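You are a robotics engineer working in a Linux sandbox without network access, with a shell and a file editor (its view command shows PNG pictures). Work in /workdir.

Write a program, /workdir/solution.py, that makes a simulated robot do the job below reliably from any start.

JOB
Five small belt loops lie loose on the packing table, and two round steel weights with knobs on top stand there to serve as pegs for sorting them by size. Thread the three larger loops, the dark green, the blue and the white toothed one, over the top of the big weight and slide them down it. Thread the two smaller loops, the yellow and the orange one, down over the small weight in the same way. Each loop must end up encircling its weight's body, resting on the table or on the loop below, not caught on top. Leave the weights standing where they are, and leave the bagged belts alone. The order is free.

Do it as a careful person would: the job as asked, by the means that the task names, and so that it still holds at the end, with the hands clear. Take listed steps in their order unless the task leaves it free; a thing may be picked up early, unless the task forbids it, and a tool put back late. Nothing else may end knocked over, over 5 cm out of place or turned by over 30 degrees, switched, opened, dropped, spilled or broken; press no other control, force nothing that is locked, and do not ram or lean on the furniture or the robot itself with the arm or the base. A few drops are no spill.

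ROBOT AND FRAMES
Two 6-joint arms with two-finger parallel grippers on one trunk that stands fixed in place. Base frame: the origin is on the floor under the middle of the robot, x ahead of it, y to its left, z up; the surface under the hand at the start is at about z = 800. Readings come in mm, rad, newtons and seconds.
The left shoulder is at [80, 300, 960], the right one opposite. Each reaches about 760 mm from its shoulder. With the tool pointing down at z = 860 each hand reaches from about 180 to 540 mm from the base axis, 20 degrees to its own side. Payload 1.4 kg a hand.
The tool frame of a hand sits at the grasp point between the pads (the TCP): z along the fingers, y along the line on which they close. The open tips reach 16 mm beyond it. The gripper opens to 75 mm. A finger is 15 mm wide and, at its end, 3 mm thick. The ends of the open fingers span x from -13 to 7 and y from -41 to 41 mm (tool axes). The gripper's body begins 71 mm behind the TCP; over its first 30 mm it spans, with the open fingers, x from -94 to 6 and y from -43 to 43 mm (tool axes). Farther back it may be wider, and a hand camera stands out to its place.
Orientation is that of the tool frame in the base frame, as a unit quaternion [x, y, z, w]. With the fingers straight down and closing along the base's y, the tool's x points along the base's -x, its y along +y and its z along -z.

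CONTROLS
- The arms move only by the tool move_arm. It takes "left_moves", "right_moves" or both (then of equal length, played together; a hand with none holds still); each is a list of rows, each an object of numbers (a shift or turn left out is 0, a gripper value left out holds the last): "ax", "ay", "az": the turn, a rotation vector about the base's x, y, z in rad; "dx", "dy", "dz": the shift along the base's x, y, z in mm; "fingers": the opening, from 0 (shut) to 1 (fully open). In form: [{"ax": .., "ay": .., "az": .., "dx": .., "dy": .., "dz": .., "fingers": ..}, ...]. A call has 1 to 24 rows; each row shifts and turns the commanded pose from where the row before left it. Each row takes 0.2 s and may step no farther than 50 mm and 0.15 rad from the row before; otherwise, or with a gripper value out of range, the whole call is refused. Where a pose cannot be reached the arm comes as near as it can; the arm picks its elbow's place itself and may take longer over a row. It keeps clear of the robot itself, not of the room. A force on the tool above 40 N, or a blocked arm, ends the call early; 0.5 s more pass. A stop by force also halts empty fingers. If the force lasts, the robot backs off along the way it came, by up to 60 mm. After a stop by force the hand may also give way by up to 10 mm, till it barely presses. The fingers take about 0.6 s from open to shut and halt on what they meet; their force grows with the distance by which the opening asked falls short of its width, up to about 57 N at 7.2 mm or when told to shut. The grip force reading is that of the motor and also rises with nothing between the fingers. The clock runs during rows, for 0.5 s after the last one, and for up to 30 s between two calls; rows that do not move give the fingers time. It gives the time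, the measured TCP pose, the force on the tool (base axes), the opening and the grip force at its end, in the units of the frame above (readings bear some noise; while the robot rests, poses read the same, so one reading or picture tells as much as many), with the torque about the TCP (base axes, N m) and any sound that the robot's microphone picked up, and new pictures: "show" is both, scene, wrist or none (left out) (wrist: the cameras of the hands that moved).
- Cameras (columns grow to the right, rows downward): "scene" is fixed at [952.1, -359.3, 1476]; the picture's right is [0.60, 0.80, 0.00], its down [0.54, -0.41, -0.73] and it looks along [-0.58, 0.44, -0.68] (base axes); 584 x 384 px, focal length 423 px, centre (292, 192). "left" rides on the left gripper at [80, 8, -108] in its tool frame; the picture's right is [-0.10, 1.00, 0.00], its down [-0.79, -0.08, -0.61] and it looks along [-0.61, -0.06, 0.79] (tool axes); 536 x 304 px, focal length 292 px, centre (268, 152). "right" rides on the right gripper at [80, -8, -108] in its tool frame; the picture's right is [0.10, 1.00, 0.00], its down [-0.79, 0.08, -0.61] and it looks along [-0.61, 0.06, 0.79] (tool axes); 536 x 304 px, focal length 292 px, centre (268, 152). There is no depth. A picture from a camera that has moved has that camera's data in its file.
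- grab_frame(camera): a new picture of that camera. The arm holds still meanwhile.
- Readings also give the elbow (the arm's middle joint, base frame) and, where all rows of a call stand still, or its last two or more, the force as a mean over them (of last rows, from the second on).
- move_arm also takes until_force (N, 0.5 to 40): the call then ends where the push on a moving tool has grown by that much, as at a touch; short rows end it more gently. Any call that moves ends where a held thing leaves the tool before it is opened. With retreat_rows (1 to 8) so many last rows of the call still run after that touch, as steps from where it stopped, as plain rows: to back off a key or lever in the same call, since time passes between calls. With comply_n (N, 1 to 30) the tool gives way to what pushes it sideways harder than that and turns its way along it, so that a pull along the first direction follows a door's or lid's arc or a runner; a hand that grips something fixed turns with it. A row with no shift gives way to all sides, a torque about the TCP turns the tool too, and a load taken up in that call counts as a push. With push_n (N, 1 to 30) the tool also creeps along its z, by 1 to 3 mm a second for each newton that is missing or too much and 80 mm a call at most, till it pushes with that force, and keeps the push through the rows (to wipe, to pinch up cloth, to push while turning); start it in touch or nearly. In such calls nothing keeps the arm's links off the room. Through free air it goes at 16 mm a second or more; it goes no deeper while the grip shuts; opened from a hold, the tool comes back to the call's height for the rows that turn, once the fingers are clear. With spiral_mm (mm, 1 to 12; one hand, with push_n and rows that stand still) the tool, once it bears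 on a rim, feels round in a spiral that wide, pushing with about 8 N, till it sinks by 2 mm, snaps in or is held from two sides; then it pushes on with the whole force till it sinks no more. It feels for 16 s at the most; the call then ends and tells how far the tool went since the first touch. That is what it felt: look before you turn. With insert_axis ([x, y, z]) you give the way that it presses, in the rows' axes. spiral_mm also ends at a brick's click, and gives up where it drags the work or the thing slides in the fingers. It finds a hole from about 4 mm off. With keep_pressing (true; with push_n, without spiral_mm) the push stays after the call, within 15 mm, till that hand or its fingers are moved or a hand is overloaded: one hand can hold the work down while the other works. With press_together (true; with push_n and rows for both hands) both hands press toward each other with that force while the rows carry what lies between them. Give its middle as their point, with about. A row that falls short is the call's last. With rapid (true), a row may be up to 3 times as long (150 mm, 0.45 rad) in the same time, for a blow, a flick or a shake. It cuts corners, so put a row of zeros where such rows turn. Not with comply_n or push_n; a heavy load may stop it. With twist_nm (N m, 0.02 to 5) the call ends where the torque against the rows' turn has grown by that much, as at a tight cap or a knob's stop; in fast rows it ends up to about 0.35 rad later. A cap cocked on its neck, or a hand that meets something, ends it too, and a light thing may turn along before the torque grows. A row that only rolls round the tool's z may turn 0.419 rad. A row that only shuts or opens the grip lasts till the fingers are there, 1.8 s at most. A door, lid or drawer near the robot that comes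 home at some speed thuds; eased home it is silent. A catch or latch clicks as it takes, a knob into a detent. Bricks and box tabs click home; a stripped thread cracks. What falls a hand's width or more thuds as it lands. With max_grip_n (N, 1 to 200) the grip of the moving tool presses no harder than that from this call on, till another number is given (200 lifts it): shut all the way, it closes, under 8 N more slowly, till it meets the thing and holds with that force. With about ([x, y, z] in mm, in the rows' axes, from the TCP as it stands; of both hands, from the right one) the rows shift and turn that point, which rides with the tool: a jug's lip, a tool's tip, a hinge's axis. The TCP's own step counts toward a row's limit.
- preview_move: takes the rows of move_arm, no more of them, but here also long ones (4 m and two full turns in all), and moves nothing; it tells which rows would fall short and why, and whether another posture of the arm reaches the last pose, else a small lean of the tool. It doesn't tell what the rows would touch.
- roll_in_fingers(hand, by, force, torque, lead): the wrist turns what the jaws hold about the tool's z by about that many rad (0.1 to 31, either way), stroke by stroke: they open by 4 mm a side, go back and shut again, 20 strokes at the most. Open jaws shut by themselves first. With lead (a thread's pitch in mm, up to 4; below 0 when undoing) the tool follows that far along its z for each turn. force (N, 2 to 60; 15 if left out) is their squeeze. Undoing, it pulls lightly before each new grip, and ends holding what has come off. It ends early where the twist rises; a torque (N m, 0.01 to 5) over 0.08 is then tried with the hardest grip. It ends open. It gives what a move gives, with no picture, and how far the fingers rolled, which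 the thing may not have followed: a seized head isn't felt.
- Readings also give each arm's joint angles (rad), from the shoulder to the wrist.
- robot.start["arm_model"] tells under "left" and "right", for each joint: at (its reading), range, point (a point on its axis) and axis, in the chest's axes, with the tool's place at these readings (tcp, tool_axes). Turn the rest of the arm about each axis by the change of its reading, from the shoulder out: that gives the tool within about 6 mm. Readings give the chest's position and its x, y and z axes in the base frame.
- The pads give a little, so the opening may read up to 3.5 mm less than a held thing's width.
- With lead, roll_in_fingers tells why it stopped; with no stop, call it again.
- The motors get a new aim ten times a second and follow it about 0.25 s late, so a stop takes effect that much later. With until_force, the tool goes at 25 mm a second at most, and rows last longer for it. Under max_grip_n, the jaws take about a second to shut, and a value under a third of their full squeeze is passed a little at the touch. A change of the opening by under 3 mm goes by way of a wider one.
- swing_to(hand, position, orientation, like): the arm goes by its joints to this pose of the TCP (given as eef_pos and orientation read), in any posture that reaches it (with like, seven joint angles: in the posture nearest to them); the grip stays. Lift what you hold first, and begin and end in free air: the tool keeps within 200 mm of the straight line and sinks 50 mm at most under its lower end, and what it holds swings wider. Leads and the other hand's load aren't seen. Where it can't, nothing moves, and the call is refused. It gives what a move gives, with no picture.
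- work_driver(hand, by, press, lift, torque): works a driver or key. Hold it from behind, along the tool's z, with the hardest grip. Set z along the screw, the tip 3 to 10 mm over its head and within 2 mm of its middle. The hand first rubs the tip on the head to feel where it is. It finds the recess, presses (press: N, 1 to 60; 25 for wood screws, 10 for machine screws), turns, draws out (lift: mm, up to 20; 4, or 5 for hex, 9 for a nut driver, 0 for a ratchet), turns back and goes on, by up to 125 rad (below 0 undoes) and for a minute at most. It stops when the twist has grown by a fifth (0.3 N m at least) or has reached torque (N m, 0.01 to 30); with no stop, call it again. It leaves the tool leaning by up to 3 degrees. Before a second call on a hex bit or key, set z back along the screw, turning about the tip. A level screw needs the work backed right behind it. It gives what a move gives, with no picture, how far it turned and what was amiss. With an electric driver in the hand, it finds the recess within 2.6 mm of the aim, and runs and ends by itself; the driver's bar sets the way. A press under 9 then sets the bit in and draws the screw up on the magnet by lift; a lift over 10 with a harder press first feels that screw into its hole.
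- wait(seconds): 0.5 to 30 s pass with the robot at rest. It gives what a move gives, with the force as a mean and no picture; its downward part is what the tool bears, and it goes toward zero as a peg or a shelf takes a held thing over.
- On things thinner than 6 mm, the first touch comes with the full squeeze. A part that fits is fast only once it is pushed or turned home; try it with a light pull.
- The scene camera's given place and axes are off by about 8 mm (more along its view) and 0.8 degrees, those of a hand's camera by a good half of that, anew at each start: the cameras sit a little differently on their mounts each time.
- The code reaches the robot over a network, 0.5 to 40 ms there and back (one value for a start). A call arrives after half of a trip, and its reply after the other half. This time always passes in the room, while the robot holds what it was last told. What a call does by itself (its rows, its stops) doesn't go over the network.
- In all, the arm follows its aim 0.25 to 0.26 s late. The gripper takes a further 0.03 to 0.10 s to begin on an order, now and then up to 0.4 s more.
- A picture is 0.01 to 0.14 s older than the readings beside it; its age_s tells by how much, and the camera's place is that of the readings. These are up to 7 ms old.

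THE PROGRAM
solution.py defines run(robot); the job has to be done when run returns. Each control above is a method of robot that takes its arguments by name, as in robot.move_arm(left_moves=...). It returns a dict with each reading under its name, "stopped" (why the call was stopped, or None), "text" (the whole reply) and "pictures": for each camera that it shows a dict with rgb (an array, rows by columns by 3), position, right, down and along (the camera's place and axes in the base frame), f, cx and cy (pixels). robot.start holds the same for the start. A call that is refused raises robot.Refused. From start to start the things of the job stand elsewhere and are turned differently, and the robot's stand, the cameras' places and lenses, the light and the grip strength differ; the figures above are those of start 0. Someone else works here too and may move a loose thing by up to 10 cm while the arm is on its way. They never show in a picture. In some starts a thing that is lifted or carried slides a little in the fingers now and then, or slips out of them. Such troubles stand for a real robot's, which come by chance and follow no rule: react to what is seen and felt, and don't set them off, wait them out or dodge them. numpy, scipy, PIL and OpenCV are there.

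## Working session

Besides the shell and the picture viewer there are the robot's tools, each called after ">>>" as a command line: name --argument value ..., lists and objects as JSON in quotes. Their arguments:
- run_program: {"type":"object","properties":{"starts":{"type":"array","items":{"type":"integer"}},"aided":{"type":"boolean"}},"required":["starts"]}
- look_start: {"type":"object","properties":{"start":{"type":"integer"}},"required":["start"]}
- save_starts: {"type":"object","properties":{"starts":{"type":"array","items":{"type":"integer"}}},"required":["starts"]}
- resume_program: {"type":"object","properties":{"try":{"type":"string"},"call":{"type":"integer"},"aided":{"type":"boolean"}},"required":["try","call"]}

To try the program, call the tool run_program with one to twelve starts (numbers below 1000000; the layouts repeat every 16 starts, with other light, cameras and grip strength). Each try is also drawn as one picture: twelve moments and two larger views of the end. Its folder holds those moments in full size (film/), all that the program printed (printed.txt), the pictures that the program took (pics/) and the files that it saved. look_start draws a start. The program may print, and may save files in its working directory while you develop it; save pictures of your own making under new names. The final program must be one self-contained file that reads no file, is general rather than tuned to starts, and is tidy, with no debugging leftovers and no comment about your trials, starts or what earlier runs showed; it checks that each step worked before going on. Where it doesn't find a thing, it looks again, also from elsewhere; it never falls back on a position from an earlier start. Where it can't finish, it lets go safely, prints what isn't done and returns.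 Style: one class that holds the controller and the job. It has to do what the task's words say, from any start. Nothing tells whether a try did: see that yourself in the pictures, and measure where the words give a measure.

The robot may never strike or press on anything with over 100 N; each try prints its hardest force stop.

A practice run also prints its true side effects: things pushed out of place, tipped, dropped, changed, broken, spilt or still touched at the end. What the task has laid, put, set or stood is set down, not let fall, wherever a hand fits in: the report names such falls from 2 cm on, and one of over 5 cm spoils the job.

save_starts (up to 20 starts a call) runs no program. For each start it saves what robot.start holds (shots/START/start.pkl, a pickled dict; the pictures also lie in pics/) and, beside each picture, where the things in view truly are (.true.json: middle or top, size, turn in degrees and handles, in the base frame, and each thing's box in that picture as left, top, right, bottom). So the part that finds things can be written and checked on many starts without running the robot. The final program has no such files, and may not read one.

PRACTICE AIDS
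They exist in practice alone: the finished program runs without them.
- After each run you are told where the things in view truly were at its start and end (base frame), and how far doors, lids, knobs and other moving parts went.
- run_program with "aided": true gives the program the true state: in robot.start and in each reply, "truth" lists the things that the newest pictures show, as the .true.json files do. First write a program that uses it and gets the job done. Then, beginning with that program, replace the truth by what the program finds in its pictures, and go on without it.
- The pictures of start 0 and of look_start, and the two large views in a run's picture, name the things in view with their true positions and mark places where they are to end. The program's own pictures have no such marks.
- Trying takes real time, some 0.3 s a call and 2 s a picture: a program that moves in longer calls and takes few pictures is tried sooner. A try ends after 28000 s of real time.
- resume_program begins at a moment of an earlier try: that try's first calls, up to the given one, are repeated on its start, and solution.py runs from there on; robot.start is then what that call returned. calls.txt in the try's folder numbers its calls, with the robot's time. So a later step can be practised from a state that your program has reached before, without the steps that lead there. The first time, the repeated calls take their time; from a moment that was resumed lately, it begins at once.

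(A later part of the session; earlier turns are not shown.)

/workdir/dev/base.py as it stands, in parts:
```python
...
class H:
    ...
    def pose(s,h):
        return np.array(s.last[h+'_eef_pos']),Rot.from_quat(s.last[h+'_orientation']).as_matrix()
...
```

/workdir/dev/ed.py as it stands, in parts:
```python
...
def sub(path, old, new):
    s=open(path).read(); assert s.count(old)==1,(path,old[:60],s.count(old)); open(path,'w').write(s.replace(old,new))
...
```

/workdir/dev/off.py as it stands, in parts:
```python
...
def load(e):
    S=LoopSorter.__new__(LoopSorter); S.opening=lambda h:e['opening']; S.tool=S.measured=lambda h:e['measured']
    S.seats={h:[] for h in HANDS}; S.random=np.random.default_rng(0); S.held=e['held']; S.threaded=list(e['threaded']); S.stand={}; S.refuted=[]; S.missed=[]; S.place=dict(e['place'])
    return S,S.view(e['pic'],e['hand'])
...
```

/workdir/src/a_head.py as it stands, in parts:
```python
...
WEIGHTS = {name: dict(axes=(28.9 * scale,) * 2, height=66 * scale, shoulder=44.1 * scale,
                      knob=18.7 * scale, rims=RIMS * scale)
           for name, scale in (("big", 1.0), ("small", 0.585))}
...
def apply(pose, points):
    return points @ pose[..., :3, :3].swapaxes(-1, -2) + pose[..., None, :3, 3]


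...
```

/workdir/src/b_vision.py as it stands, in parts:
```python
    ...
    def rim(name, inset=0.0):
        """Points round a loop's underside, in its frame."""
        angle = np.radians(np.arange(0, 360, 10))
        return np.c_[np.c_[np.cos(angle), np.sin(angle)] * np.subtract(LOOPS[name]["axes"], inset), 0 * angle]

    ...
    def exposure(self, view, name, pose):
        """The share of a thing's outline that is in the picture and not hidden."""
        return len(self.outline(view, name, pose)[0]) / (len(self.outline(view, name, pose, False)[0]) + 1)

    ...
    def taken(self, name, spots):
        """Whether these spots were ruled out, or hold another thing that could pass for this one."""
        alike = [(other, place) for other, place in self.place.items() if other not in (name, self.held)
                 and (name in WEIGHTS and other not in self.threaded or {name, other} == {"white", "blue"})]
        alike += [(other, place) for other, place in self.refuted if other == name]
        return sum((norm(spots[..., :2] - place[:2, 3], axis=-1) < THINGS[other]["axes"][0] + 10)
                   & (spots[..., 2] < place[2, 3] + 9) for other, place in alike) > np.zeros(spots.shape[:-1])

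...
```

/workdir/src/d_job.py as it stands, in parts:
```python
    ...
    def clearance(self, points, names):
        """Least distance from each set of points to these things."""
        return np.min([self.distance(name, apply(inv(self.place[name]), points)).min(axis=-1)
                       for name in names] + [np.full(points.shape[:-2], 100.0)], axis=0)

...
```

```bash
cd /workdir && cat src/d_job.py src/z_tail.py; cat dev/build.sh
```

```text
    # ---------------------------------------------------------------- finding things

    def snapshot(self, hand):
        self.play(hand, [{"dx": 0.0}], show="wrist")
        return self.view(self.reading["pictures"][hand], hand)

    def scene(self):
        return self.view(self.robot.grab_frame(camera="scene")["pictures"]["scene"])

    def follow(self, view, name, slack, least=0.42):
        """Find a resting thing near its known place, and correct the hand's pose by it.

        The hand takes as much of the difference as its doubt allows, the thing the rest.
        """
        hand, known = view["hand"], self.place[name]
        doubt = self.doubt[hand] * np.array([1, 1, 0.6, 0.004, 0.004, 0])
        loose = (slack, slack, 0, 0, 0, 0.012 * slack + 0.03 if name == "green" else 1e-3)
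        seen, share = self.match(view, name, known, doubt + loose)
        if name in WEIGHTS and norm(seen[:3, 3] - self.stand.get(name, np.inf)) > 42:
            least = WEIGHT_FIT
        if share < least or self.taken(name, seen[:3, 3]):
            return False
        if norm((seen - known)[:2, 3]) > 42:
            doubt[:2] = 0
        self.place[name] = displaced(seen, np.clip(offset(known, seen), -2.5 * doubt, 2.5 * doubt))
        if name in WEIGHTS:
            self.place[name] = flat(self.place[name][:3, 3])
            self.stand[name] = self.place[name][:3, 3]
        correction = self.place[name] @ inv(seen)
        view["pose"], view["tool"] = correction @ view["pose"], correction @ view["tool"]
        self.fix[hand], self.doubt[hand] = offset(view["tool"], self.measured(hand)), 2.0
        if self.held:
            self.place[self.held] = view["tool"] @ self.grasp
        return True

    def follow_held(self, view):
        """Measure how the held loop sits in the fingers."""
        name = self.held
        for shift, turn in ((5, 0.06), (10, 0.25)):
            spread = [shift] * 3 + [turn, turn, 1.5 * turn if name == "green" else 1e-3]
            seen, share = self.match(view, name, self.place[name], spread)
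            if share > 0.45:
                self.place[name], self.grasp = seen, inv(view["tool"]) @ seen
                return
        raise Setback(f"the {name} loop is not seen in the fingers")

    def follow_others(self, view, name):
        """Bring the places of the loose things around one thing up to date."""
        for other, place in self.place.items():
            near = norm(place[:2, 3] - self.place[name][:2, 3]) < 170
            loose = other not in (name, self.held, *self.threaded)
            if near and loose and self.exposure(view, other, place) > 0.5:
                spread = (15, 15, 2, 0.01, 0.01, 0.1 if other == "green" else 1e-3)
                seen, share = self.match(view, other, place, spread)
                if share > 0.55 and not self.taken(other, seen[:3, 3]):
                    self.place[other] = rigid((seen - place)[:3, 3] * (1, 1, 0)) @ place

    def guesses(self, view, name):
        """Groups of poses in which a thing may be, with their spread: level ones, then propped ones."""
        radius, oval = THINGS[name]["axes"][0], name == "green"
        yaws, turn = np.radians(np.arange(0, 180 if oval else 1, 30)), 0.3 if oval else 1e-3
        spots = ([self.stand[name]] if name in self.stand else []) + self.candidates(view, name)
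        lift, lean = (8, 0.04) if view["hand"] else (4, 0.01)
        for spot in spots:
            yield flat(spot, yaws), (14, 14, lift, lean, lean, turn)
        if view["hand"] and name in LOOPS:
            ways = np.radians(np.arange(0, 360, 60))
            leans = np.r_[[0 * UP], 0.8 * np.c_[np.cos(ways), np.sin(ways), 0 * ways]]
            turns = rigid(turn=np.outer(yaws[::2], UP))[:, None]
            for spot in spots[:3]:
                ray = view["pose"][:3, 3] - spot
                poses = rigid(spot + 0.7 * radius * ray / ray[2], leans) @ turns
                yield poses.reshape(-1, 4, 4), (14, 14, 14, 0.2, 0.2, max(turn, 0.1))

    def discover(self, view, name):
        """Look for a thing all over the table and note its place; tells whether it was found."""
        for weight in WEIGHTS:
            if view["hand"] and name in LOOPS and weight in self.place:
                self.follow(view, weight, slack=2)
        best, share = None, 0.45 if name in LOOPS else WEIGHT_FIT
        for poses, spread in self.guesses(view, name):
            for pose, fit in (self.match(view, name, pose, spread) for pose in poses):
                if name in WEIGHTS or not view["hand"] or tilt(pose) < 0.17 and pose[2, 3] < TABLE + 10:
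                    pose = flat(pose[:3, 3], heading(pose))
                free = not self.taken(name, pose[:3, 3])
                if fit > share and free and self.exposure(view, name, pose) > 0.3:
                    best, share = pose, fit
            if share > 0.63:
                break
        if best is not None:
            self.place[name] = best
        return best is not None

    def vantage(self, hand, spot, lift=0.0):
        """The most upright pose from which the hand's camera has a clear view of a spot."""
        back = 30 + (80 + 1.4 * lift) * np.sin(LEANS) + 0.5 * lift
        aside = (45 + 65 * np.sin(LEANS)) * (np.sign(self.grasp[1, 3]) if hand == self.holder else 0)
        over = flat(spot, self.bearing(hand, spot), TRAVEL - TABLE + lift)
        poses = over @ rigid(np.c_[-back, aside, 0 * back]) @ leaning(LEANS) @ rigid(-TIP)
        cost = self.solve(hand, displaced(poses, -self.fix[hand]), 0.1)[1] + 10 * LEANS
        if hand == self.holder:
            cost -= 60 * (poses @ self.grasp)[:, 2, 2] + 10 * LEANS
        return poses[cost.argmin()]

    def inspect(self, hand, name):
        """Take the hand's camera to a thing, and after it if it has been moved."""
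        for lift, least in ((0, 0.55), (40, 0.5), (0, 0.42)):
            sought = self.place[name]
            self.travel(hand, self.vantage(hand, sought[:3, 3], lift), None if self.held else OPEN)
            view = self.snapshot(hand)
            if self.held:
                self.follow_held(view)
            if self.follow(view, name, 8, least):
                self.follow_others(view, name)
                return view
            if not self.discover(view, name):
                self.discover(self.scene(), name)
        self.refuted.append((name, sought))
        if self.taken(name, self.place[name][:3, 3]):
            del self.place[name]
        raise Setback(f"the {name} {'loop' if name in LOOPS else 'weight'} is not where it was")

    def survey(self, names):
        """Find those of the things whose place is unknown: in the scene, else with the hands."""
        spots = [(spot, 20) for spot in self.stand.values()]
        spots += [(np.array([x, y]), 90) for y in (100, -100, 300, -300) for x in (450, 640)]
        for spot, lift in [(None, 0)] + spots:
            if all(name in self.place for name in names):
                return
            if spot is None:
                for hand in HANDS:
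                    self.park(hand)
                view = self.scene()
            else:
                hand = nearer(spot)
                self.travel(hand, self.vantage(hand, spot, lift), OPEN)
                view = self.snapshot(hand)
            for name in THINGS:
                if name not in self.place:
                    self.discover(view, name)
        if not all(name in self.place for name in names):
            self.refuted.clear()
            raise Setback("not found: " + ", ".join(name for name in names if name not in self.place))

    # ---------------------------------------------------------------- planning

    def clearance(self, points, names):
        """Least distance from each set of points to these things."""
        return np.min([self.distance(name, apply(inv(self.place[name]), points)).min(axis=-1)
                       for name in names] + [np.full(points.shape[:-2], 100.0)], axis=0)

    def effort(self, hand, poses, ignored, rise):
        """Cost of working at tool poses, and that much above them: reach, lean and room."""
        twist = np.abs((heading(poses) - self.bearing(hand, poses[..., :3, 3]) + np.pi) % (2 * np.pi) - np.pi)
        cost, fair = np.full(twist.shape, NEVER), twist < 1.45
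        poses = poses[fair]
        angles, miss = self.solve(hand, displaced(rigid(UP * rise) @ poses, -self.fix[hand]), 0.1)
        points = apply(poses, np.r_[self.hull(GAPE), self.hull(GAPE / 4, whole=False)])
        room = self.clearance(points, [name for name in self.place if name not in ignored])
        cost[fair] = (np.degrees(tilt(poses)) + 15 * twist[fair] ** 2
                      + 30 * ramp(angles[:, 2], 1.05, 0.5) + 25 * miss + 0.7 * np.maximum(12 - room, 0) ** 2
                      + NEVER * ((miss > 4) | (room < -1) | (points[..., 2].min(axis=1) < TABLE - 4)))
        return cost

    @staticmethod
    def pinches(name):
        """Tool poses that pinch a loop's wall, in its frame, by lean, side and way round it."""
        loop, normal = LOOPS[name], np.radians(np.arange(0, 360, 10))
        a, b = np.subtract(loop["axes"], loop["wall"] / 2 + loop["sag"])
        wall = np.c_[a * a * np.cos(normal), b * b * np.sin(normal), 0 * normal]
        wall /= np.hypot(a * np.cos(normal), b * np.sin(normal))[:, None]
        tools = leaning(LEANS)
        tools[:, 0, 3] = -tools[:, 0, :3] @ PAD
        tools[:, 2, 3] = loop["height"] - DEPTH - tools[:, 2, :3] @ TIP
        sides = rigid(wall, np.multiply.outer([normal - np.pi / 2, normal + np.pi / 2], UP))
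        return sides @ tools[:, None, None]

    def drop_effort(self, hand, name, spot, pinches):
        """Loop poses at a spot, or on its weight if that is None, and their cost with each pinch."""
        ignored, rise, height, yaws = [name], 20, 0, np.radians(np.arange(0, 360, 10))
        if spot is None:
            weight = LOOPS[name]["weight"]
            ignored += [weight, *self.threaded]
            spot, height, rise = self.place[weight][:3, 3], 12, WEIGHTS[weight]["height"] - 4
        poses = flat(spot, yaws, height)
        return poses, self.effort(hand, poses @ pinches[..., None, :, :], ignored, rise)

    def choose(self, name, spot=None):
        """The hand and pinch that best take a loop to a spot, or else onto its weight.

        Also gives the cost, less what the goal would cost with the best grip for it.
        """
        pinches, options, picks, drops = self.pinches(name), [], [], []
        # The oval loop has room for a finger beside the knob only near its ends.
        beside_knob = np.abs(np.degrees(np.arcsin(np.abs(pinches[..., 1, 1]).round(6))) - 30)
        unfit = 0.3 * beside_knob + NEVER * (beside_knob > 16) if name == "green" and spot is None else 0
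        shunned = sum(40 * ramp(norm(offset(self.place[name] @ pinches, pose) * SCALE, axis=-1), 40, 10)
                      for pose in self.missed)
        for hand in HANDS:
            pick = self.effort(hand, self.place[name] @ pinches, [name], 20) + shunned
            drop = self.drop_effort(hand, name, spot, pinches[:, :, 0])[1].min(axis=-1)
            total = pick + drop[..., None] + unfit + 20 * (self.parked == {hand})
            options.append((total.min(), hand, pinches.reshape(-1, 4, 4)[total.argmin()]))
            picks.append(pick.min())
            drops.append(drop.min())
        cost, hand, pinch = min(options, key=lambda option: option[0])
        if min(picks) >= NEVER or min(drops) >= NEVER:
            raise Setback(f"the {name} loop or its goal is out of reach")
        return hand, pinch, NEVER if cost >= NEVER else cost - 2 * max(min(drops), 25)

    def plan(self, name, aside):
        """Hand and pinch for a loop, and whether it first has to be set aside for a better grip."""
        if not aside:
            hand, pinch, excess = self.choose(name)
            if excess < (50 if name == "green" and not self.moves[name] else NEVER):
                return hand, pinch, False
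        hand, pinch, excess = self.choose(name, self.free_spot(name))
        if excess >= NEVER or self.moves[name] > 4:
            raise Setback(f"there is no way to move the {name} loop")
        return hand, pinch, True

    def free_spot(self, name):
        """A bare spot of the table, away from everything, on the loop's way to its weight."""
        spots = lattice(np.arange(400, 580, 15.0), np.arange(-280, 281, 15.0), [TABLE + 3])
        discs = spots[:, None] + np.concatenate([self.rim("blue") * size for size in (0.1, 0.6, 1.25)])
        view = self.scene()
        cost = 400 * ramp(sample(self.bare(view), self.project(view, discs)).mean(axis=1), 0.97, 0.7)
        for other, place in self.place.items():
            if other != name:
                gap = norm(spots[:, :2] - place[:2, 3], axis=1) - LOOPS[name]["axes"][0]
                gap -= THINGS[other]["axes"][0] + 30 * (other in WEIGHTS)
                cost += 0.5 * np.maximum(30 - gap, 0) ** 2
        middle = np.mean([self.place[each][1, 3] for each in (name, LOOPS[name]["weight"])
                          if each in self.place])
        return spots[(cost + 0.3 * norm(spots[:, :2] - (450, middle), axis=1)).argmin()]

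    def rest_height(self, name):
        """Height at which a loop comes to rest on its weight."""
        weight = LOOPS[name]["weight"]
        if not self.passes(name):
            return WEIGHTS[weight]["shoulder"]
        return sum(LOOPS[other]["height"] for other in self.threaded
                   if other != name and LOOPS[other]["weight"] == weight and self.passes(other))

    @staticmethod
    def passes(name):
        """Whether the loop's hole is wide enough for its weight's body."""
        loop = LOOPS[name]
        return loop["axes"][1] - loop["wall"] > WEIGHTS[loop["weight"]]["axes"][0]

    def descent(self, hand):
        """Stages for the held loop from over the knob down to the release.

        Each is a pose in the weight's frame and the room there is to either side. Lower
        down, the loop shifts toward the fingers to leave the inner one room.
        """
        name, weight, pinch = self.held, LOOPS[self.held]["weight"], inv(self.grasp)
        poses, cost = self.drop_effort(hand, name, None, pinch)
        if cost.min() >= NEVER:
            self.attempts = 0
            raise Setback(f"the {weight} weight is out of reach with this grip")
        turn = rigid(turn=heading(poses[cost.argmin()]) * UP)
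        fingers = apply(turn @ pinch, self.hull(2.0, whole=False))
        hole = apply(turn, self.rim(name, LOOPS[name]["wall"] + LOOPS[name]["sag"]))
        shifts = lattice(np.arange(-8, 8.1, 0.5), np.arange(-8, 8.1, 0.5), [0])
        widest = WEIGHTS[weight]["axes"][0] if self.passes(name) else WEIGHTS[weight]["knob"]
        wall_room = norm((hole + shifts[:, None])[..., :2], axis=2).min(axis=1) - widest
        shifts, wall_room = shifts[wall_room > 0.5], wall_room[wall_room > 0.5]
        walls = apply(self.place[weight], apply(turn, self.rim(name)) + shifts[:, None])
        foreign = [other for other in self.place if LOOPS.get(other, {}).get("weight", other) != weight]

        def best(height):
            finger_room = self.distance(weight, fingers + (shifts + height * UP)[:, None]).min(axis=1)
            room = np.min([wall_room, finger_room, self.clearance(walls + height * UP, foreign)], axis=0)
            index = (room - 0.02 * norm(shifts, axis=1)).argmax()
            return rigid(shifts[index] + height * UP) @ turn, room[index]

        top, shoulder, low = WEIGHTS[weight]["height"], WEIGHTS[weight]["shoulder"], self.rest_height(name)
        if not self.passes(name):
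            pose, room = best(low)
            return [(rigid(UP * height) @ pose, room) for height in (top + 8 - low, 8, 0)]
        heights = np.arange(low + 3, min(low + 12, shoulder - 8) + 0.1)
        release = next((height for height in heights if best(height)[1] >= 2), heights[-1])
        return [best(height) for height in (top + 8, shoulder + 5, release)]

    def encircles(self, name):
        """Whether a loop lies round its weight, as low as it can go."""
        weight = LOOPS[name]["weight"]
        pose = inv(self.place[weight]) @ self.place[name]
        axis = apply(inv(pose), pose[None, 2, 3] * UP[None])[0]
        heights = apply(pose, self.rim(name))[:, 2] - WEIGHTS[weight]["shoulder"]
        low = heights.max() < -3 if self.passes(name) else np.abs(heights).max() < 9
        return low and norm(axis[:2] / LOOPS[name]["axes"]) < 1

    def obstacles(self, name):
        """The other loops that lie where this one has to go down."""
        if not self.passes(name):
            return []
        weight = self.place[LOOPS[name]["weight"]]
        return [other for other in LOOPS if other != name and other in self.place
                and not (other in self.threaded and self.passes(other))
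                and norm((apply(self.place[other], self.rim(other)) - weight[:3, 3])[:, :2], axis=1).min()
                < LOOPS[name]["axes"][0] + 14]

    # ---------------------------------------------------------------- the job

    def pick(self, hand, name, pinch):
        """Pinch a loop's wall and lift it."""
        hover = rigid(UP * (DEPTH + 14)) @ pinch
        self.travel(hand, self.place[name] @ hover, GAPE)
        for _ in range(3):
            self.move(hand, self.place[name] @ hover, step=12.0)
            if not self.follow(self.snapshot(hand), name, slack=3):
                raise Setback(f"the {name} loop is not under the hand")
            if norm((self.place[name] @ hover - self.tool(hand))[:2, 3]) < 12:
                break
        self.settle(hand, self.place[name] @ hover, 3.0, 7.0)
        goal = self.place[name] @ pinch
        self.missed.append(goal.copy())
        height = apply(goal, TIP[None])[0, 2] - TABLE
        if self.place[name][2, 3] < TABLE + 4:
            missing = self.move(hand, rigid(-UP * (height + 7)) @ goal, step=5.0, touching=True)
            if missing[2] < -16:
                raise Setback(f"the fingers came down on something at the {name} loop")
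            goal[2, 3] = self.tool(hand)[2, 3] + height
        self.move(hand, goal, step=6.0, touching=True)
        if height > 2:
            self.settle(hand, goal, 4.0, 2.0)
        self.grip(hand, 0.0)
        if not 0.4 <= self.opening(hand) < 12:
            self.grip(hand, GAPE)
            raise Setback(f"the fingers did not close on the wall of the {name} loop")
        self.missed.pop()
        self.held, self.holder, self.grasp = name, hand, inv(pinch)
        if name in self.threaded:
            self.threaded.remove(name)
        self.rise(hand)

    def let_go(self, hand, height):
        """Leave the held loop to rest at that height; if it clings to a finger, brush it off."""
        name, self.held, self.holder = self.held, None, None
        self.place[name] = flat(self.place[name][:3, 3], heading(self.place[name]), height)
        self.grip(hand, self.opening(hand) + EASE)
        above = rigid(UP * (DEPTH + 4)) @ self.tool(hand)
        for sway in (0, 6, -6, 9, -9):
            self.move(hand, rigid(sway * self.place[name][:3, 1]) @ above, step=4.0, touching=True)
            carried = self.tool(hand) @ self.grasp
            seen, share = self.match(self.snapshot(hand), name, carried, (3, 3, 3, 0.05, 0.05, 0.05))
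            if share < 0.45 or seen[2, 3] < carried[2, 3] - 5:
                break
        self.rise(hand)

    def set_aside(self, spot):
        """Set the held loop down on the table, turned so that its ends are easy to pinch."""
        hand, name = self.holder, self.held
        poses, cost = self.drop_effort(hand, name, spot, inv(self.grasp))
        if name == "green":
            cost += 80 * np.cos(heading(poses) - self.bearing(hand, spot)) ** 2
        goal = poses[cost.argmin()]
        self.travel(hand, goal @ inv(self.grasp))
        self.move(hand, rigid(UP * 15) @ goal @ inv(self.grasp), step=12.0)
        self.move(hand, rigid(UP * -7) @ goal @ inv(self.grasp), step=6.0, touching=True)
        self.moves[name] += 1
        self.let_go(hand, 0.0)

    def lower(self, hand, stages):
        """Lower the held loop stage by stage, looking at each; tells whether it got down."""
        name, weight = self.held, LOOPS[self.held]["weight"]

        def goal(stage, sink=0.0):
            return rigid(-sink * UP) @ self.place[weight] @ stage @ inv(self.grasp)

        for index, (stage, room) in enumerate(stages):
            last = index == len(stages) - 1
            resting = last and not self.passes(name)
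            missing = self.move(hand, goal(stage, 4 * resting), 6.0 if index else 10.0, touching=last)
            if index == 1 and missing[2] < -7:
                return False
            for _ in range(4):
                view = self.snapshot(hand)
                self.follow_held(view)
                if not self.follow(view, weight, slack=0.5 if index else 2):
                    raise Setback(f"the {weight} weight is not under the loop")
                if last:
                    fall = self.place[name][2, 3] - TABLE - self.rest_height(name)
                    return self.encircles(name) and (fall < 18 or not self.attempts)
                error = norm((goal(stage) - self.tool(hand))[:2, 3])
                self.settle(hand, goal(stage), max(1.3, 0.35 * room), 5.0)
                if error < max(3, 0.8 * room):
                    break

    def thread(self):
        """Lower the held loop over its weight, let go and look at the result."""
        hand, name, weight = self.holder, self.held, LOOPS[self.held]["weight"]
        self.inspect(hand, weight)
        if self.obstacles(name):
            self.attempts = 0
            raise Setback(f"another loop lies against the {weight} weight")
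        stages = self.descent(hand)
        self.travel(hand, self.place[weight] @ stages[0][0] @ inv(self.grasp))
        if not self.lower(hand, stages):
            raise Setback(f"the {name} loop caught on the {weight} weight")
        if self.passes(name):
            outward = rigid((0, -np.sign(self.grasp[1, 3]) * 0.6 * EASE, 0))    # room for the inner finger
            self.move(hand, self.tool(hand) @ outward, touching=True)
        self.let_go(hand, self.rest_height(name))
        self.threaded.append(name)
        self.verify(hand, name)

    def verify(self, hand, name):
        """Look whether a loop that was put on its weight lies round it, and those below still do."""
        weight = LOOPS[name]["weight"]
        view = self.inspect(hand, weight)
        spread = (4, 4, 4, 0.08, 0.08, 0.1 if name == "green" else 1e-3)
        self.place[name], share = self.match(view, name, self.place[name], spread)
        unseen = share < 0.35 or self.taken(name, self.place[name][:3, 3])
        astray = [other for other in self.threaded if LOOPS[other]["weight"] == weight
                  and (other == name and unseen or not self.encircles(other))]
        for other in astray:
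            self.threaded.remove(other)
            del self.place[other]
        if astray:
            raise Setback(f"not round the {weight} weight: " + ", ".join(astray))

    def fetch(self, name):
        """Pick up a loop, or first one that lies in its way."""
        weight = LOOPS[name]["weight"]
        self.survey([name, weight])
        if weight not in self.stand:
            self.inspect(nearer((2 * self.place[name] + self.place[weight])[:3, 3]), weight)
        obstacles, aside = self.obstacles(name), False
        if obstacles:
            name = obstacles[0]
            aside = not (self.passes(name) and LOOPS[name]["weight"] in self.place) or self.obstacles(name)
        hand = nearer((2 * self.place[name] + self.place.get(LOOPS[name]["weight"], self.place[name]))[:3, 3])
        self.inspect(hand, name)
        if not aside and self.encircles(name):
            self.threaded.append(name)
            return
        hand, pinch, aside = self.plan(name, aside)
        if hand in self.parked:
            self.inspect(hand, name)
        self.attempts = 0 if aside else 3
        self.pick(hand, name, pinch)

    def advance(self, name):
        """Do the next thing that brings a loop nearer to its weight."""
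        if not self.held:
            self.fetch(name)
        elif self.attempts and LOOPS[name]["weight"] in self.place:
            self.attempts -= 1
            self.thread()
        else:
            self.set_aside(self.free_spot(name))

    def report(self):
        for name, loop in LOOPS.items():
            if name not in self.threaded:
                print(f"Not done: the {name} loop is not on the {loop['weight']} weight.")
            elif self.passes(name):
                print(f"Done: the {name} loop lies round the body of the {loop['weight']} weight.")
            else:
                print(f"Not done in full: the {name} loop lies round the neck of the {loop['weight']} "
                      "weight, on its shoulder. Its hole is narrower than the body.")

    def attempt(self, step, argument):
        """Take a step, and tell whether it went without a setback."""
        try:
            step(argument)
        except (Setback, self.robot.Refused) as setback:
            print(f"Setback: {setback}.")
            return False
        return True

    def run(self):
        for hand, picture in self.start["pictures"].items():
            if hand in HANDS:
                self.view(picture, hand)
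        for _ in range(STEPS):
            waiting = [name for name in LOOPS if name not in self.threaded and self.setbacks[name] < PATIENCE]
            if not (self.held or waiting):
                break
            name = self.held or waiting[0]
            self.setbacks[name] += not self.attempt(self.advance, name)
        if self.held:
            self.attempt(self.set_aside, self.free_spot(self.held))
        for hand in 2 * list(HANDS):
            self.attempt(self.park, hand)
        self.report()


def run(robot):
    LoopSorter(robot).run()
#!/bin/bash
cd /workdir
if [ "$1" = final ]; then cat src/a_head.py src/b_vision.py src/c_arm.py src/d_job.py src/z_tail.py > solution.py
else cat src/a_head.py src/b_vision.py src/c_arm.py src/d_job.py dev/debug.py $1 > solution.py; fi
python3 -m py_compile solution.py && wc -l solution.py
```

```bash
cd /workdir && cat dev/t_g.py dev/off.py dev/debug.py dev/ed.py; ls dev runs | head -150
```

```text
exec(open('dev/off.py').read())
V=pickle.load(open('runs/030_start48/views.pkl','rb'))
for n in (42,44,45):
    e=V[n-1]; S,v=load(e); m=[m for m in e['matches'] if m['name']=='green'][0]; at(S,v,m); S.place.pop('green',None)
    print(n,e['truth']['green']['centre'],S.place['big'][:3,3],[s[:2] for s in S.candidates(v,'green')]); T=time.time()
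    for poses,sp in S.guesses(v,'green'):
        F=sorted((S.match(v,'green',p,sp) for p in poses),key=lambda f:-f[1])[:3]
        print('  ',len(poses),[(apply(p,UP[None]*6.3)[0].round(),round(np.degrees(tilt(p))),round(s,2)) for p,s in F])
    print(time.time()-T)
import sys,pickle,glob,re,time,os
exec(''.join(open(os.environ.get('SRC','src')+'/%s.py'%n).read() for n in ('a_head','b_vision','c_arm','d_job')))
np.set_printoptions(precision=1,suppress=True,linewidth=200)
def load(e):
    S=LoopSorter.__new__(LoopSorter); S.opening=lambda h:e['opening']; S.tool=S.measured=lambda h:e['measured']
    S.seats={h:[] for h in HANDS}; S.random=np.random.default_rng(0); S.held=e['held']; S.threaded=list(e['threaded']); S.stand={}; S.refuted=[]; S.missed=[]; S.place=dict(e['place'])
    return S,S.view(e['pic'],e['hand'])
def at(S,v,m):
    v['pose']=m['cam']; v['tool']=m['tool']; S.place=dict(m['place'])


import pickle, time, os, traceback
np.set_printoptions(precision=1, suppress=True, linewidth=200)
NAMES={'90 mm flat belt':'blue','90 mm timing belt':'white','green belt':'green','60 mm flat belt':'yellow','54 mm flat belt':'orange'}
def tkey(t):
    if t['name']=='check weight': return 'big' if t['size'][0]>50 else 'small'
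    return NAMES.get(t['name'])
class Dev(LoopSorter):
    def __init__(s, robot):
        s.f=open('trace.txt','w'); s.truth={}; s.nv=0; s.views=[]; s.calls=0; s.t0=time.time()
        super().__init__(robot)
    def say(s,*a): print('%3d %5.1f'%(s.calls,s.reading['time']),*a,file=s.f,flush=True)
    def play(s,hand,rows,**o):
        s.calls+=(len(rows)+23)//24
        try: super().play(hand,rows,**o)
        finally:
            if o.get('show'): s.note(s.reading)
    def note(s,r):
        for t in r.get('truth') or []:
            k=tkey(t)
            if k:
                old=s.truth.get(k)
                if old and k!=s.held and norm(np.subtract(old['centre'],t['centre']))>1.9: s.say('   TRUTH',k,old['centre'],'->',t['centre'],'tilt',t['tilt'])
                s.truth[k]=t
    def scene(s):
        s.calls+=1; r=s.robot.grab_frame(camera='scene'); s.note(r); return s.view(r['pictures']['scene'])
    def view(s,pic,hand=None):
        v=super().view(pic,hand); s.nv+=1; v['n']=s.nv; v['rgb']=pic['rgb']; v['fits']={}
        s.views.append(dict(n=s.nv,pic={k:pic[k] for k in ('rgb','position','right','down','along','f','cx','cy')},hand=hand,measured=hand and s.measured(hand),fix=hand and s.fix[hand].copy(),
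            opening=hand and s.opening(hand),place=dict(s.place),truth=dict(s.truth),held=s.held,threaded=list(s.threaded),matches=[]))
        return v
    def match(s,view,name,prior,spread):
        pose,share=super().match(view,name,prior,spread)
        s.views[view['n']-1]['matches'].append(dict(name=name,prior=prior,spread=np.array(spread,float),pose=pose,share=share,cam=view['pose'].copy(),tool=view.get('tool'),place=dict(s.place)))
        if not getattr(s,'quiet',0):
            o=offset(pose,prior); s.say('   match v%d'%view['n'],name,'%.2f'%share,o[:3],np.degrees(o[3:]),'n',len(s.outline(view,name,pose)[0]),'sp %.1f'%spread[0])
        return pose,share
    def discover(s,view,name,*a,**k):
        s.quiet=1; r=super().discover(view,name,*a,**k); s.quiet=0
        s.say('discover v%d'%view['n'],view['hand'],name,r and s.place[name][:3,3],r and round(np.degrees(tilt(s.place[name]))),s.truth.get(name,{}).get('centre'),s.truth.get(name,{}).get('tilt')); return r
    def follow(s,view,name,slack,least=.42):
        r=super().follow(view,name,slack,least); h=view['hand']
        if r and s.held and name in s.truth and s.held in s.truth and name in WEIGHTS:
            mid=lambda k:apply(s.place[k],np.array([[0,0,THINGS[k]['height']/2]]))[0]
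            s.say('   rel seen',mid(s.held)-mid(name),'true',np.subtract(s.truth[s.held]['centre'],s.truth[name]['centre']),'tilt %.1f'%np.degrees(np.arccos(min(1,s.place[s.held][2,2]))),s.truth[s.held]['tilt'],'fix',s.fix[h][:3],np.degrees(s.fix[h][3:]))
        elif r: s.say('   fix',s.fix[h][:3],np.degrees(s.fix[h][3:]))
        return r
    def move(s,hand,goal,step=30.0,opening=None,touching=False):
        m=super().move(hand,goal,step,opening,touching)
        s.say('move',hand[0],goal[:3,3],'lean %.0f'%np.degrees(np.arccos(min(1,-goal[2,2]))),'hd %.0f'%np.degrees(heading(goal)),'miss',m,'rot %.1f'%np.degrees(norm(offset(goal,s.tool(hand))[3:])),'F',s.reading[hand+'_wrist_force'],'op',s.opening(hand),'T' if touching else '')
        return m
    def grip(s,hand,opening):
        super().grip(hand,opening); s.say('grip %.1f'%opening,'->',s.opening(hand))
    def choose(s,name,spot=None):
        r=super().choose(name,spot); p=r[1]
        s.say('CHOOSE',name,spot,r[0],'lean %.0f'%np.degrees(np.arccos(min(1,-p[2,2]))),'nu %.0f'%np.degrees(np.arccos(abs(p[0,1]))),'excess %.0f'%r[2]); return r
    def descent(s,hand):
        r=super().descent(hand); s.say('DESCENT',s.held,*[(p[:3,3],round(float(q),1)) for p,q in r]); return r
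    def finish(s):
        s.scene()
        s.say('end real %.0f'%(time.time()-s.t0), 'leads', {h:(1000*l).round().tolist() for h,l in s.lead.items()})
        pickle.dump(s.views,open('views.pkl','wb'))
def run(robot):
    d=Dev(robot)
    _i=Setback.__init__
    def init(e,*a): Exception.__init__(e,*a); d.say('SETBACK',*a)
    Setback.__init__=init
    try: (globals().get('experiment') or Dev.run)(d)
    finally: d.finish()
A,B,C,D=['/workdir/src/'+n for n in ('a_head.py','b_vision.py','c_arm.py','d_job.py')]
def sub(path, old, new):
    s=open(path).read(); assert s.count(old)==1,(path,old[:60],s.count(old)); open(path,'w').write(s.replace(old,new))
def method(path, name, new):
    import re
    s=open(path).read(); i=s.index('    def %s('%name)
    m=re.search(r'\n\n(    def |    @static|    # ---)|\Z', s[i:]); j=i+m.start()
    open(path,'w').write(s[:i]+new.strip('\n')+(s[j:] if j<len(s) else '\n'))
dev:
att.py
base.py
build.sh
cal1.py
cal2.py
cal3.py
cal4.py
crop.py
debug.py
e1.py
e10.py
e11.py
e12.py
e13.py
e2.py
e3.py
e4.py
e5.py
e6.py
e7.py
e8.py
e9.py
ed.py
fr.py
hex.py
hex2.py
kin.py
mk.sh
nudge.py
off.py
ovl.py
per.py
sheet.py
show.sh
slide.py
solution_028.py
src_022
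src_024
src_028
t_crop.py
t_fr.py
t_fr2.py
t_g.py
t_hand.py
t_held.py
t_ik.py
t_one.py
t_plan.py
t_re.py
t_sc2.py
t_sc3.py
t_scene.py
t_share.py
t_tilt.py
t_tip.py
touch.py
touch2.py
tr.sh
vis0.py
vw.py
x1.py
x2.py
x3.py

runs:
002_start0
003_start0
004_start0
005_start0
006_start0
007_start0
008_start8
009_start8
010_start8
011_start8
012_start8
013_start8
014_start8
015_start0
016_start8
017_start3
018_start21
018_start34
018_start47
018_start8
019_start0
020_start0
020_start5
021_start0
021_start5
022_start0
023_start1
023_start10
023_start2
023_start3
023_start4
023_start9
024_start16
024_start19
024_start20
024_start22
024_start23
024_start24
024_start26
024_start27
024_start28
024_start29
024_start30
024_start31
025_start23
025_start26
025_start32
025_start33
025_start35
025_start36
025_start37
025_start38
025_start39
025_start40
025_start41
025_start42
026_start48
026_start50
026_start51
026_start53
026_start55
026_start56
026_start59
026_start60
027_start48
027_start50
027_start53
027_start55
027_start56
027_start59
027_start60
028_start100
028_start101
028_start102
028_start103
028_start104
028_start105
028_start106
028_start107
028_start108
028_start109
028_start110
028_start111
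029_start106
```

```bash
cd /workdir && ls shots | tr '\n' ' '; python3 - <<'E'
import json,glob
for s in (0,3,7,12):
    for f in glob.glob(f'shots/{s}/pics/*scene*.true.json'):
        d=json.load(open(f))
        print(s)
        for t in (d if isinstance(d,list) else d.get('things',d)):
            print('   ',json.dumps(t)[:260])
E
```

```text
0 1 10 11 12 13 14 15 2 200 201 202 203 204 205 206 207 208 209 210 211 212 213 214 215 216 217 218 219 3 4 5 6 7 8 9 0
    {"name": "60 mm flat belt", "centre": [412.0, 70.0, 806.0], "size": [60.0, 52.0, 12.0], "yaw": -34.0, "tilt": 0, "foot_top_z": [800.0, 812.0], "box": [291, 187, 317, 209]}
    {"name": "check weight", "centre": [592.0, 124.0, 819.0], "size": [34.0, 33.0, 39.0], "yaw": -86.0, "tilt": 0, "foot_top_z": [800.0, 839.0], "box": [370, 220, 388, 242]}
    {"name": "54 mm flat belt", "centre": [496.0, 207.0, 804.0], "size": [54.0, 47.0, 8.0], "yaw": 77.0, "tilt": 0, "foot_top_z": [800.0, 808.0], "box": [361, 184, 386, 202]}
    {"name": "90 mm timing belt", "centre": [438.0, -44.0, 808.0], "size": [90.0, 78.0, 16.0], "yaw": 93.0, "tilt": 0, "foot_top_z": [800.0, 816.0], "box": [248, 209, 291, 245]}
    {"name": "check weight", "centre": [528.0, 51.0, 833.0], "size": [59.0, 57.0, 66.0], "yaw": 10.0, "tilt": 0, "foot_top_z": [800.0, 866.0], "box": [317, 206, 346, 244]}
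    {"name": "90 mm flat belt", "centre": [429.0, -193.0, 808.0], "size": [90.0, 78.0, 16.0], "yaw": -157.0, "tilt": 0, "foot_top_z": [800.0, 816.0], "box": [181, 238, 228, 279]}
    {"name": "green belt", "centre": [611.0, -147.0, 806.0], "size": [83.0, 49.0, 13.0], "yaw": 49.0, "tilt": 0, "foot_top_z": [800.0, 813.0], "box": [254, 297, 301, 325]}
    {"name": "packing list", "centre": [790.0, 280.0, 800.0], "corners": [[662.0, 292.0, 800.0], [736.0, 163.0, 800.0], [918.0, 268.0, 801.0], [844.0, 397.0, 800.0]], "top_z": 801.0, "own_corners": [[736.0, 163.0, 800.0], [918.0, 268.0, 801.0], [844.0, 397.0, 800.
3
    {"name": "60 mm flat belt", "centre": [376.0, 67.0, 806.0], "size": [60.0, 52.0, 12.0], "yaw": 85.0, "tilt": 0, "foot_top_z": [800.0, 812.0], "box": [338, 247, 370, 277]}
    {"name": "check weight", "centre": [487.0, 179.0, 819.0], "size": [34.0, 33.0, 39.0], "yaw": -52.0, "tilt": 0, "foot_top_z": [800.0, 839.0], "box": [379, 322, 402, 347]}
    {"name": "54 mm flat belt", "centre": [354.0, 241.0, 804.0], "size": [54.0, 47.0, 8.0], "yaw": -20.0, "tilt": 0, "foot_top_z": [800.0, 808.0], "box": [432, 276, 455, 304]}
    {"name": "90 mm timing belt", "centre": [408.0, -72.0, 808.0], "size": [90.0, 78.0, 16.0], "yaw": -27.0, "tilt": 0, "foot_top_z": [800.0, 816.0], "box": [257, 225, 304, 268]}
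    {"name": "check weight", "centre": [544.0, -75.0, 833.0], "size": [59.0, 57.0, 66.0], "yaw": 95.0, "tilt": 0, "foot_top_z": [800.0, 866.0], "box": [225, 276, 260, 319]}
    {"name": "90 mm flat belt", "centre": [432.0, -201.0, 808.0], "size": [90.0, 78.0, 16.0], "yaw": -35.0, "tilt": 0, "foot_top_z": [800.0, 816.0], "box": [193, 210, 240, 252]}
    {"name": "green belt", "centre": [594.0, -248.0, 806.0], "size": [83.0, 49.0, 13.0], "yaw": -85.0, "tilt": 0, "foot_top_z": [800.0, 813.0], "box": [125, 271, 169, 301]}
    {"name": "packing list", "centre": [740.0, 280.0, 800.0], "corners": [[612.0, 292.0, 800.0], [686.0, 163.0, 800.0], [868.0, 268.0, 801.0], [794.0, 397.0, 800.0]], "top_z": 801.0, "own_corners": [[686.0, 163.0, 800.0], [868.0, 268.0, 801.0], [794.0, 397.0, 800.
    {"name": "bag of belts", "centre": [701.0, -562.0, 890.0], "size": [424.0, 444.0, 180.0], "yaw": 93.0, "tilt": 0, "foot_top_z": [800.0, 980.0], "box": [0, 120, 118, 370]}
7
    {"name": "60 mm flat belt", "centre": [383.0, 90.0, 806.0], "size": [60.0, 52.0, 12.0], "yaw": -113.0, "tilt": 0, "foot_top_z": [800.0, 812.0], "box": [320, 258, 353, 285]}
    {"name": "check weight", "centre": [466.0, 110.0, 819.0], "size": [34.0, 33.0, 39.0], "yaw": 90.0, "tilt": 0, "foot_top_z": [800.0, 839.0], "box": [308, 286, 328, 312]}
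    {"name": "54 mm flat belt", "centre": [377.0, 322.0, 804.0], "size": [54.0, 47.0, 8.0], "yaw": -71.0, "tilt": 0, "foot_top_z": [800.0, 808.0], "box": [436, 322, 471, 352]}
    {"name": "90 mm timing belt", "centre": [412.0, -68.0, 808.0], "size": [90.0, 78.0, 16.0], "yaw": 127.0, "tilt": 0, "foot_top_z": [800.0, 816.0], "box": [240, 223, 286, 260]}
    {"name": "check weight", "centre": [545.0, -40.0, 833.0], "size": [59.0, 57.0, 66.0], "yaw": 98.0, "tilt": 0, "foot_top_z": [800.0, 866.0], "box": [206, 255, 241, 300]}
    {"name": "90 mm flat belt", "centre": [432.0, -205.0, 808.0], "size": [90.0, 78.0, 16.0], "yaw": 87.0, "tilt": 0, "foot_top_z": [800.0, 816.0], "box": [186, 200, 230, 234]}
    {"name": "green belt", "centre": [658.0, -166.0, 806.0], "size": [83.0, 49.0, 13.0], "yaw": -148.0, "tilt": 0, "foot_top_z": [800.0, 813.0], "box": [112, 268, 145, 308]}
    {"name": "packing list", "centre": [740.0, 280.0, 800.0], "corners": [[612.0, 292.0, 800.0], [686.0, 163.0, 800.0], [868.0, 268.0, 801.0], [794.0, 397.0, 800.0]], "top_z": 801.0, "own_corners": [[686.0, 163.0, 800.0], [868.0, 268.0, 801.0], [794.0, 397.0, 800.
    {"name": "bag of belts", "centre": [701.0, -562.0, 890.0], "size": [424.0, 444.0, 180.0], "yaw": 93.0, "tilt": 0, "foot_top_z": [800.0, 980.0], "box": [0, 88, 121, 276]}
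12
    {"name": "60 mm flat belt", "centre": [406.0, 80.0, 806.0], "size": [60.0, 52.0, 12.0], "yaw": -41.0, "tilt": 0, "foot_top_z": [800.0, 812.0], "box": [308, 216, 333, 235]}
    {"name": "check weight", "centre": [532.0, 142.0, 819.0], "size": [34.0, 33.0, 39.0], "yaw": 9.0, "tilt": 0, "foot_top_z": [800.0, 839.0], "box": [364, 234, 380, 255]}
    {"name": "54 mm flat belt", "centre": [471.0, 231.0, 804.0], "size": [54.0, 47.0, 8.0], "yaw": 46.0, "tilt": 0, "foot_top_z": [800.0, 808.0], "box": [377, 215, 400, 231]}
    {"name": "90 mm timing belt", "centre": [379.0, -34.0, 808.0], "size": [90.0, 78.0, 16.0], "yaw": -73.0, "tilt": 0, "foot_top_z": [800.0, 816.0], "box": [253, 218, 292, 247]}
    {"name": "check weight", "centre": [527.0, 33.0, 833.0], "size": [59.0, 57.0, 66.0], "yaw": 150.0, "tilt": 0, "foot_top_z": [800.0, 866.0], "box": [316, 236, 343, 273]}
    {"name": "90 mm flat belt", "centre": [459.0, -182.0, 808.0], "size": [90.0, 78.0, 16.0], "yaw": 23.0, "tilt": 0, "foot_top_z": [800.0, 816.0], "box": [204, 257, 247, 292]}
    {"name": "green belt", "centre": [602.0, -149.0, 806.0], "size": [83.0, 49.0, 13.0], "yaw": 97.0, "tilt": 0, "foot_top_z": [800.0, 813.0], "box": [249, 300, 287, 329]}
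    {"name": "packing list", "centre": [740.0, 280.0, 800.0], "corners": [[612.0, 292.0, 800.0], [686.0, 163.0, 800.0], [868.0, 268.0, 801.0], [794.0, 397.0, 800.0]], "top_z": 801.0, "own_corners": [[686.0, 163.0, 800.0], [868.0, 268.0, 801.0], [794.0, 397.0, 800.
    {"name": "bag of belts", "centre": [701.0, -562.0, 890.0], "size": [424.0, 444.0, 180.0], "yaw": 93.0, "tilt": 0, "foot_top_z": [800.0, 980.0], "box": [0, 284, 171, 384]}
    {"name": "roll of clear tape", "centre": [640.0, 660.0, 830.0], "size": [56.0, 56.0, 60.0], "yaw": 90.0, "tilt": 0, "foot_top_z": [800.0, 860.0], "box": [559, 186, 584, 219]}
```

```bash
cd /workdir && python3 - <<'E'
exec(open('dev/ed.py').read())
sub(D,'''                free = not self.taken(name, pose[:3, 3])
                if fit > share and free and self.exposure(view, name, pose) > 0.3:
                    best, share = pose, fit
''','''                if fit > share and self.possible(name, pose) and self.exposure(view, name, pose) > 0.3:
                    best, share = pose, fit
''')
sub(D,'''    def discover(self, view, name):
''','''    def possible(self, name, pose):
        """Whether a thing can be there: the spot is not taken, and a loop does not cut into a weight."""
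        if self.taken(name, pose[:3, 3]):
            return False
        return name in WEIGHTS or self.clearance(apply(pose, self.rim(name)), self.stand) > -5

    def discover(self, view, name):
''')
E
grep -n "stand" src/*.py
```

```text
src/a_head.py:137:        self.stand = {}                                     # where each weight was last seen from close by
src/b_vision.py:228:        shifts = self.random.standard_normal((6000, 3)) * spread[:3]
src/b_vision.py:292:        if name in self.stand:
src/b_vision.py:293:            score[norm(grid - self.stand[name], axis=-1) > 130] = 0
src/d_job.py:20:        if name in WEIGHTS and norm(seen[:3, 3] - self.stand.get(name, np.inf)) > 42:
src/d_job.py:29:            self.stand[name] = self.place[name][:3, 3]
src/d_job.py:63:        spots = ([self.stand[name]] if name in self.stand else []) + self.candidates(view, name)
src/d_job.py:80:        return name in WEIGHTS or self.clearance(apply(pose, self.rim(name)), self.stand) > -5
src/d_job.py:131:        spots = [(spot, 20) for spot in self.stand.values()]
src/d_job.py:435:        if weight not in self.stand:
```

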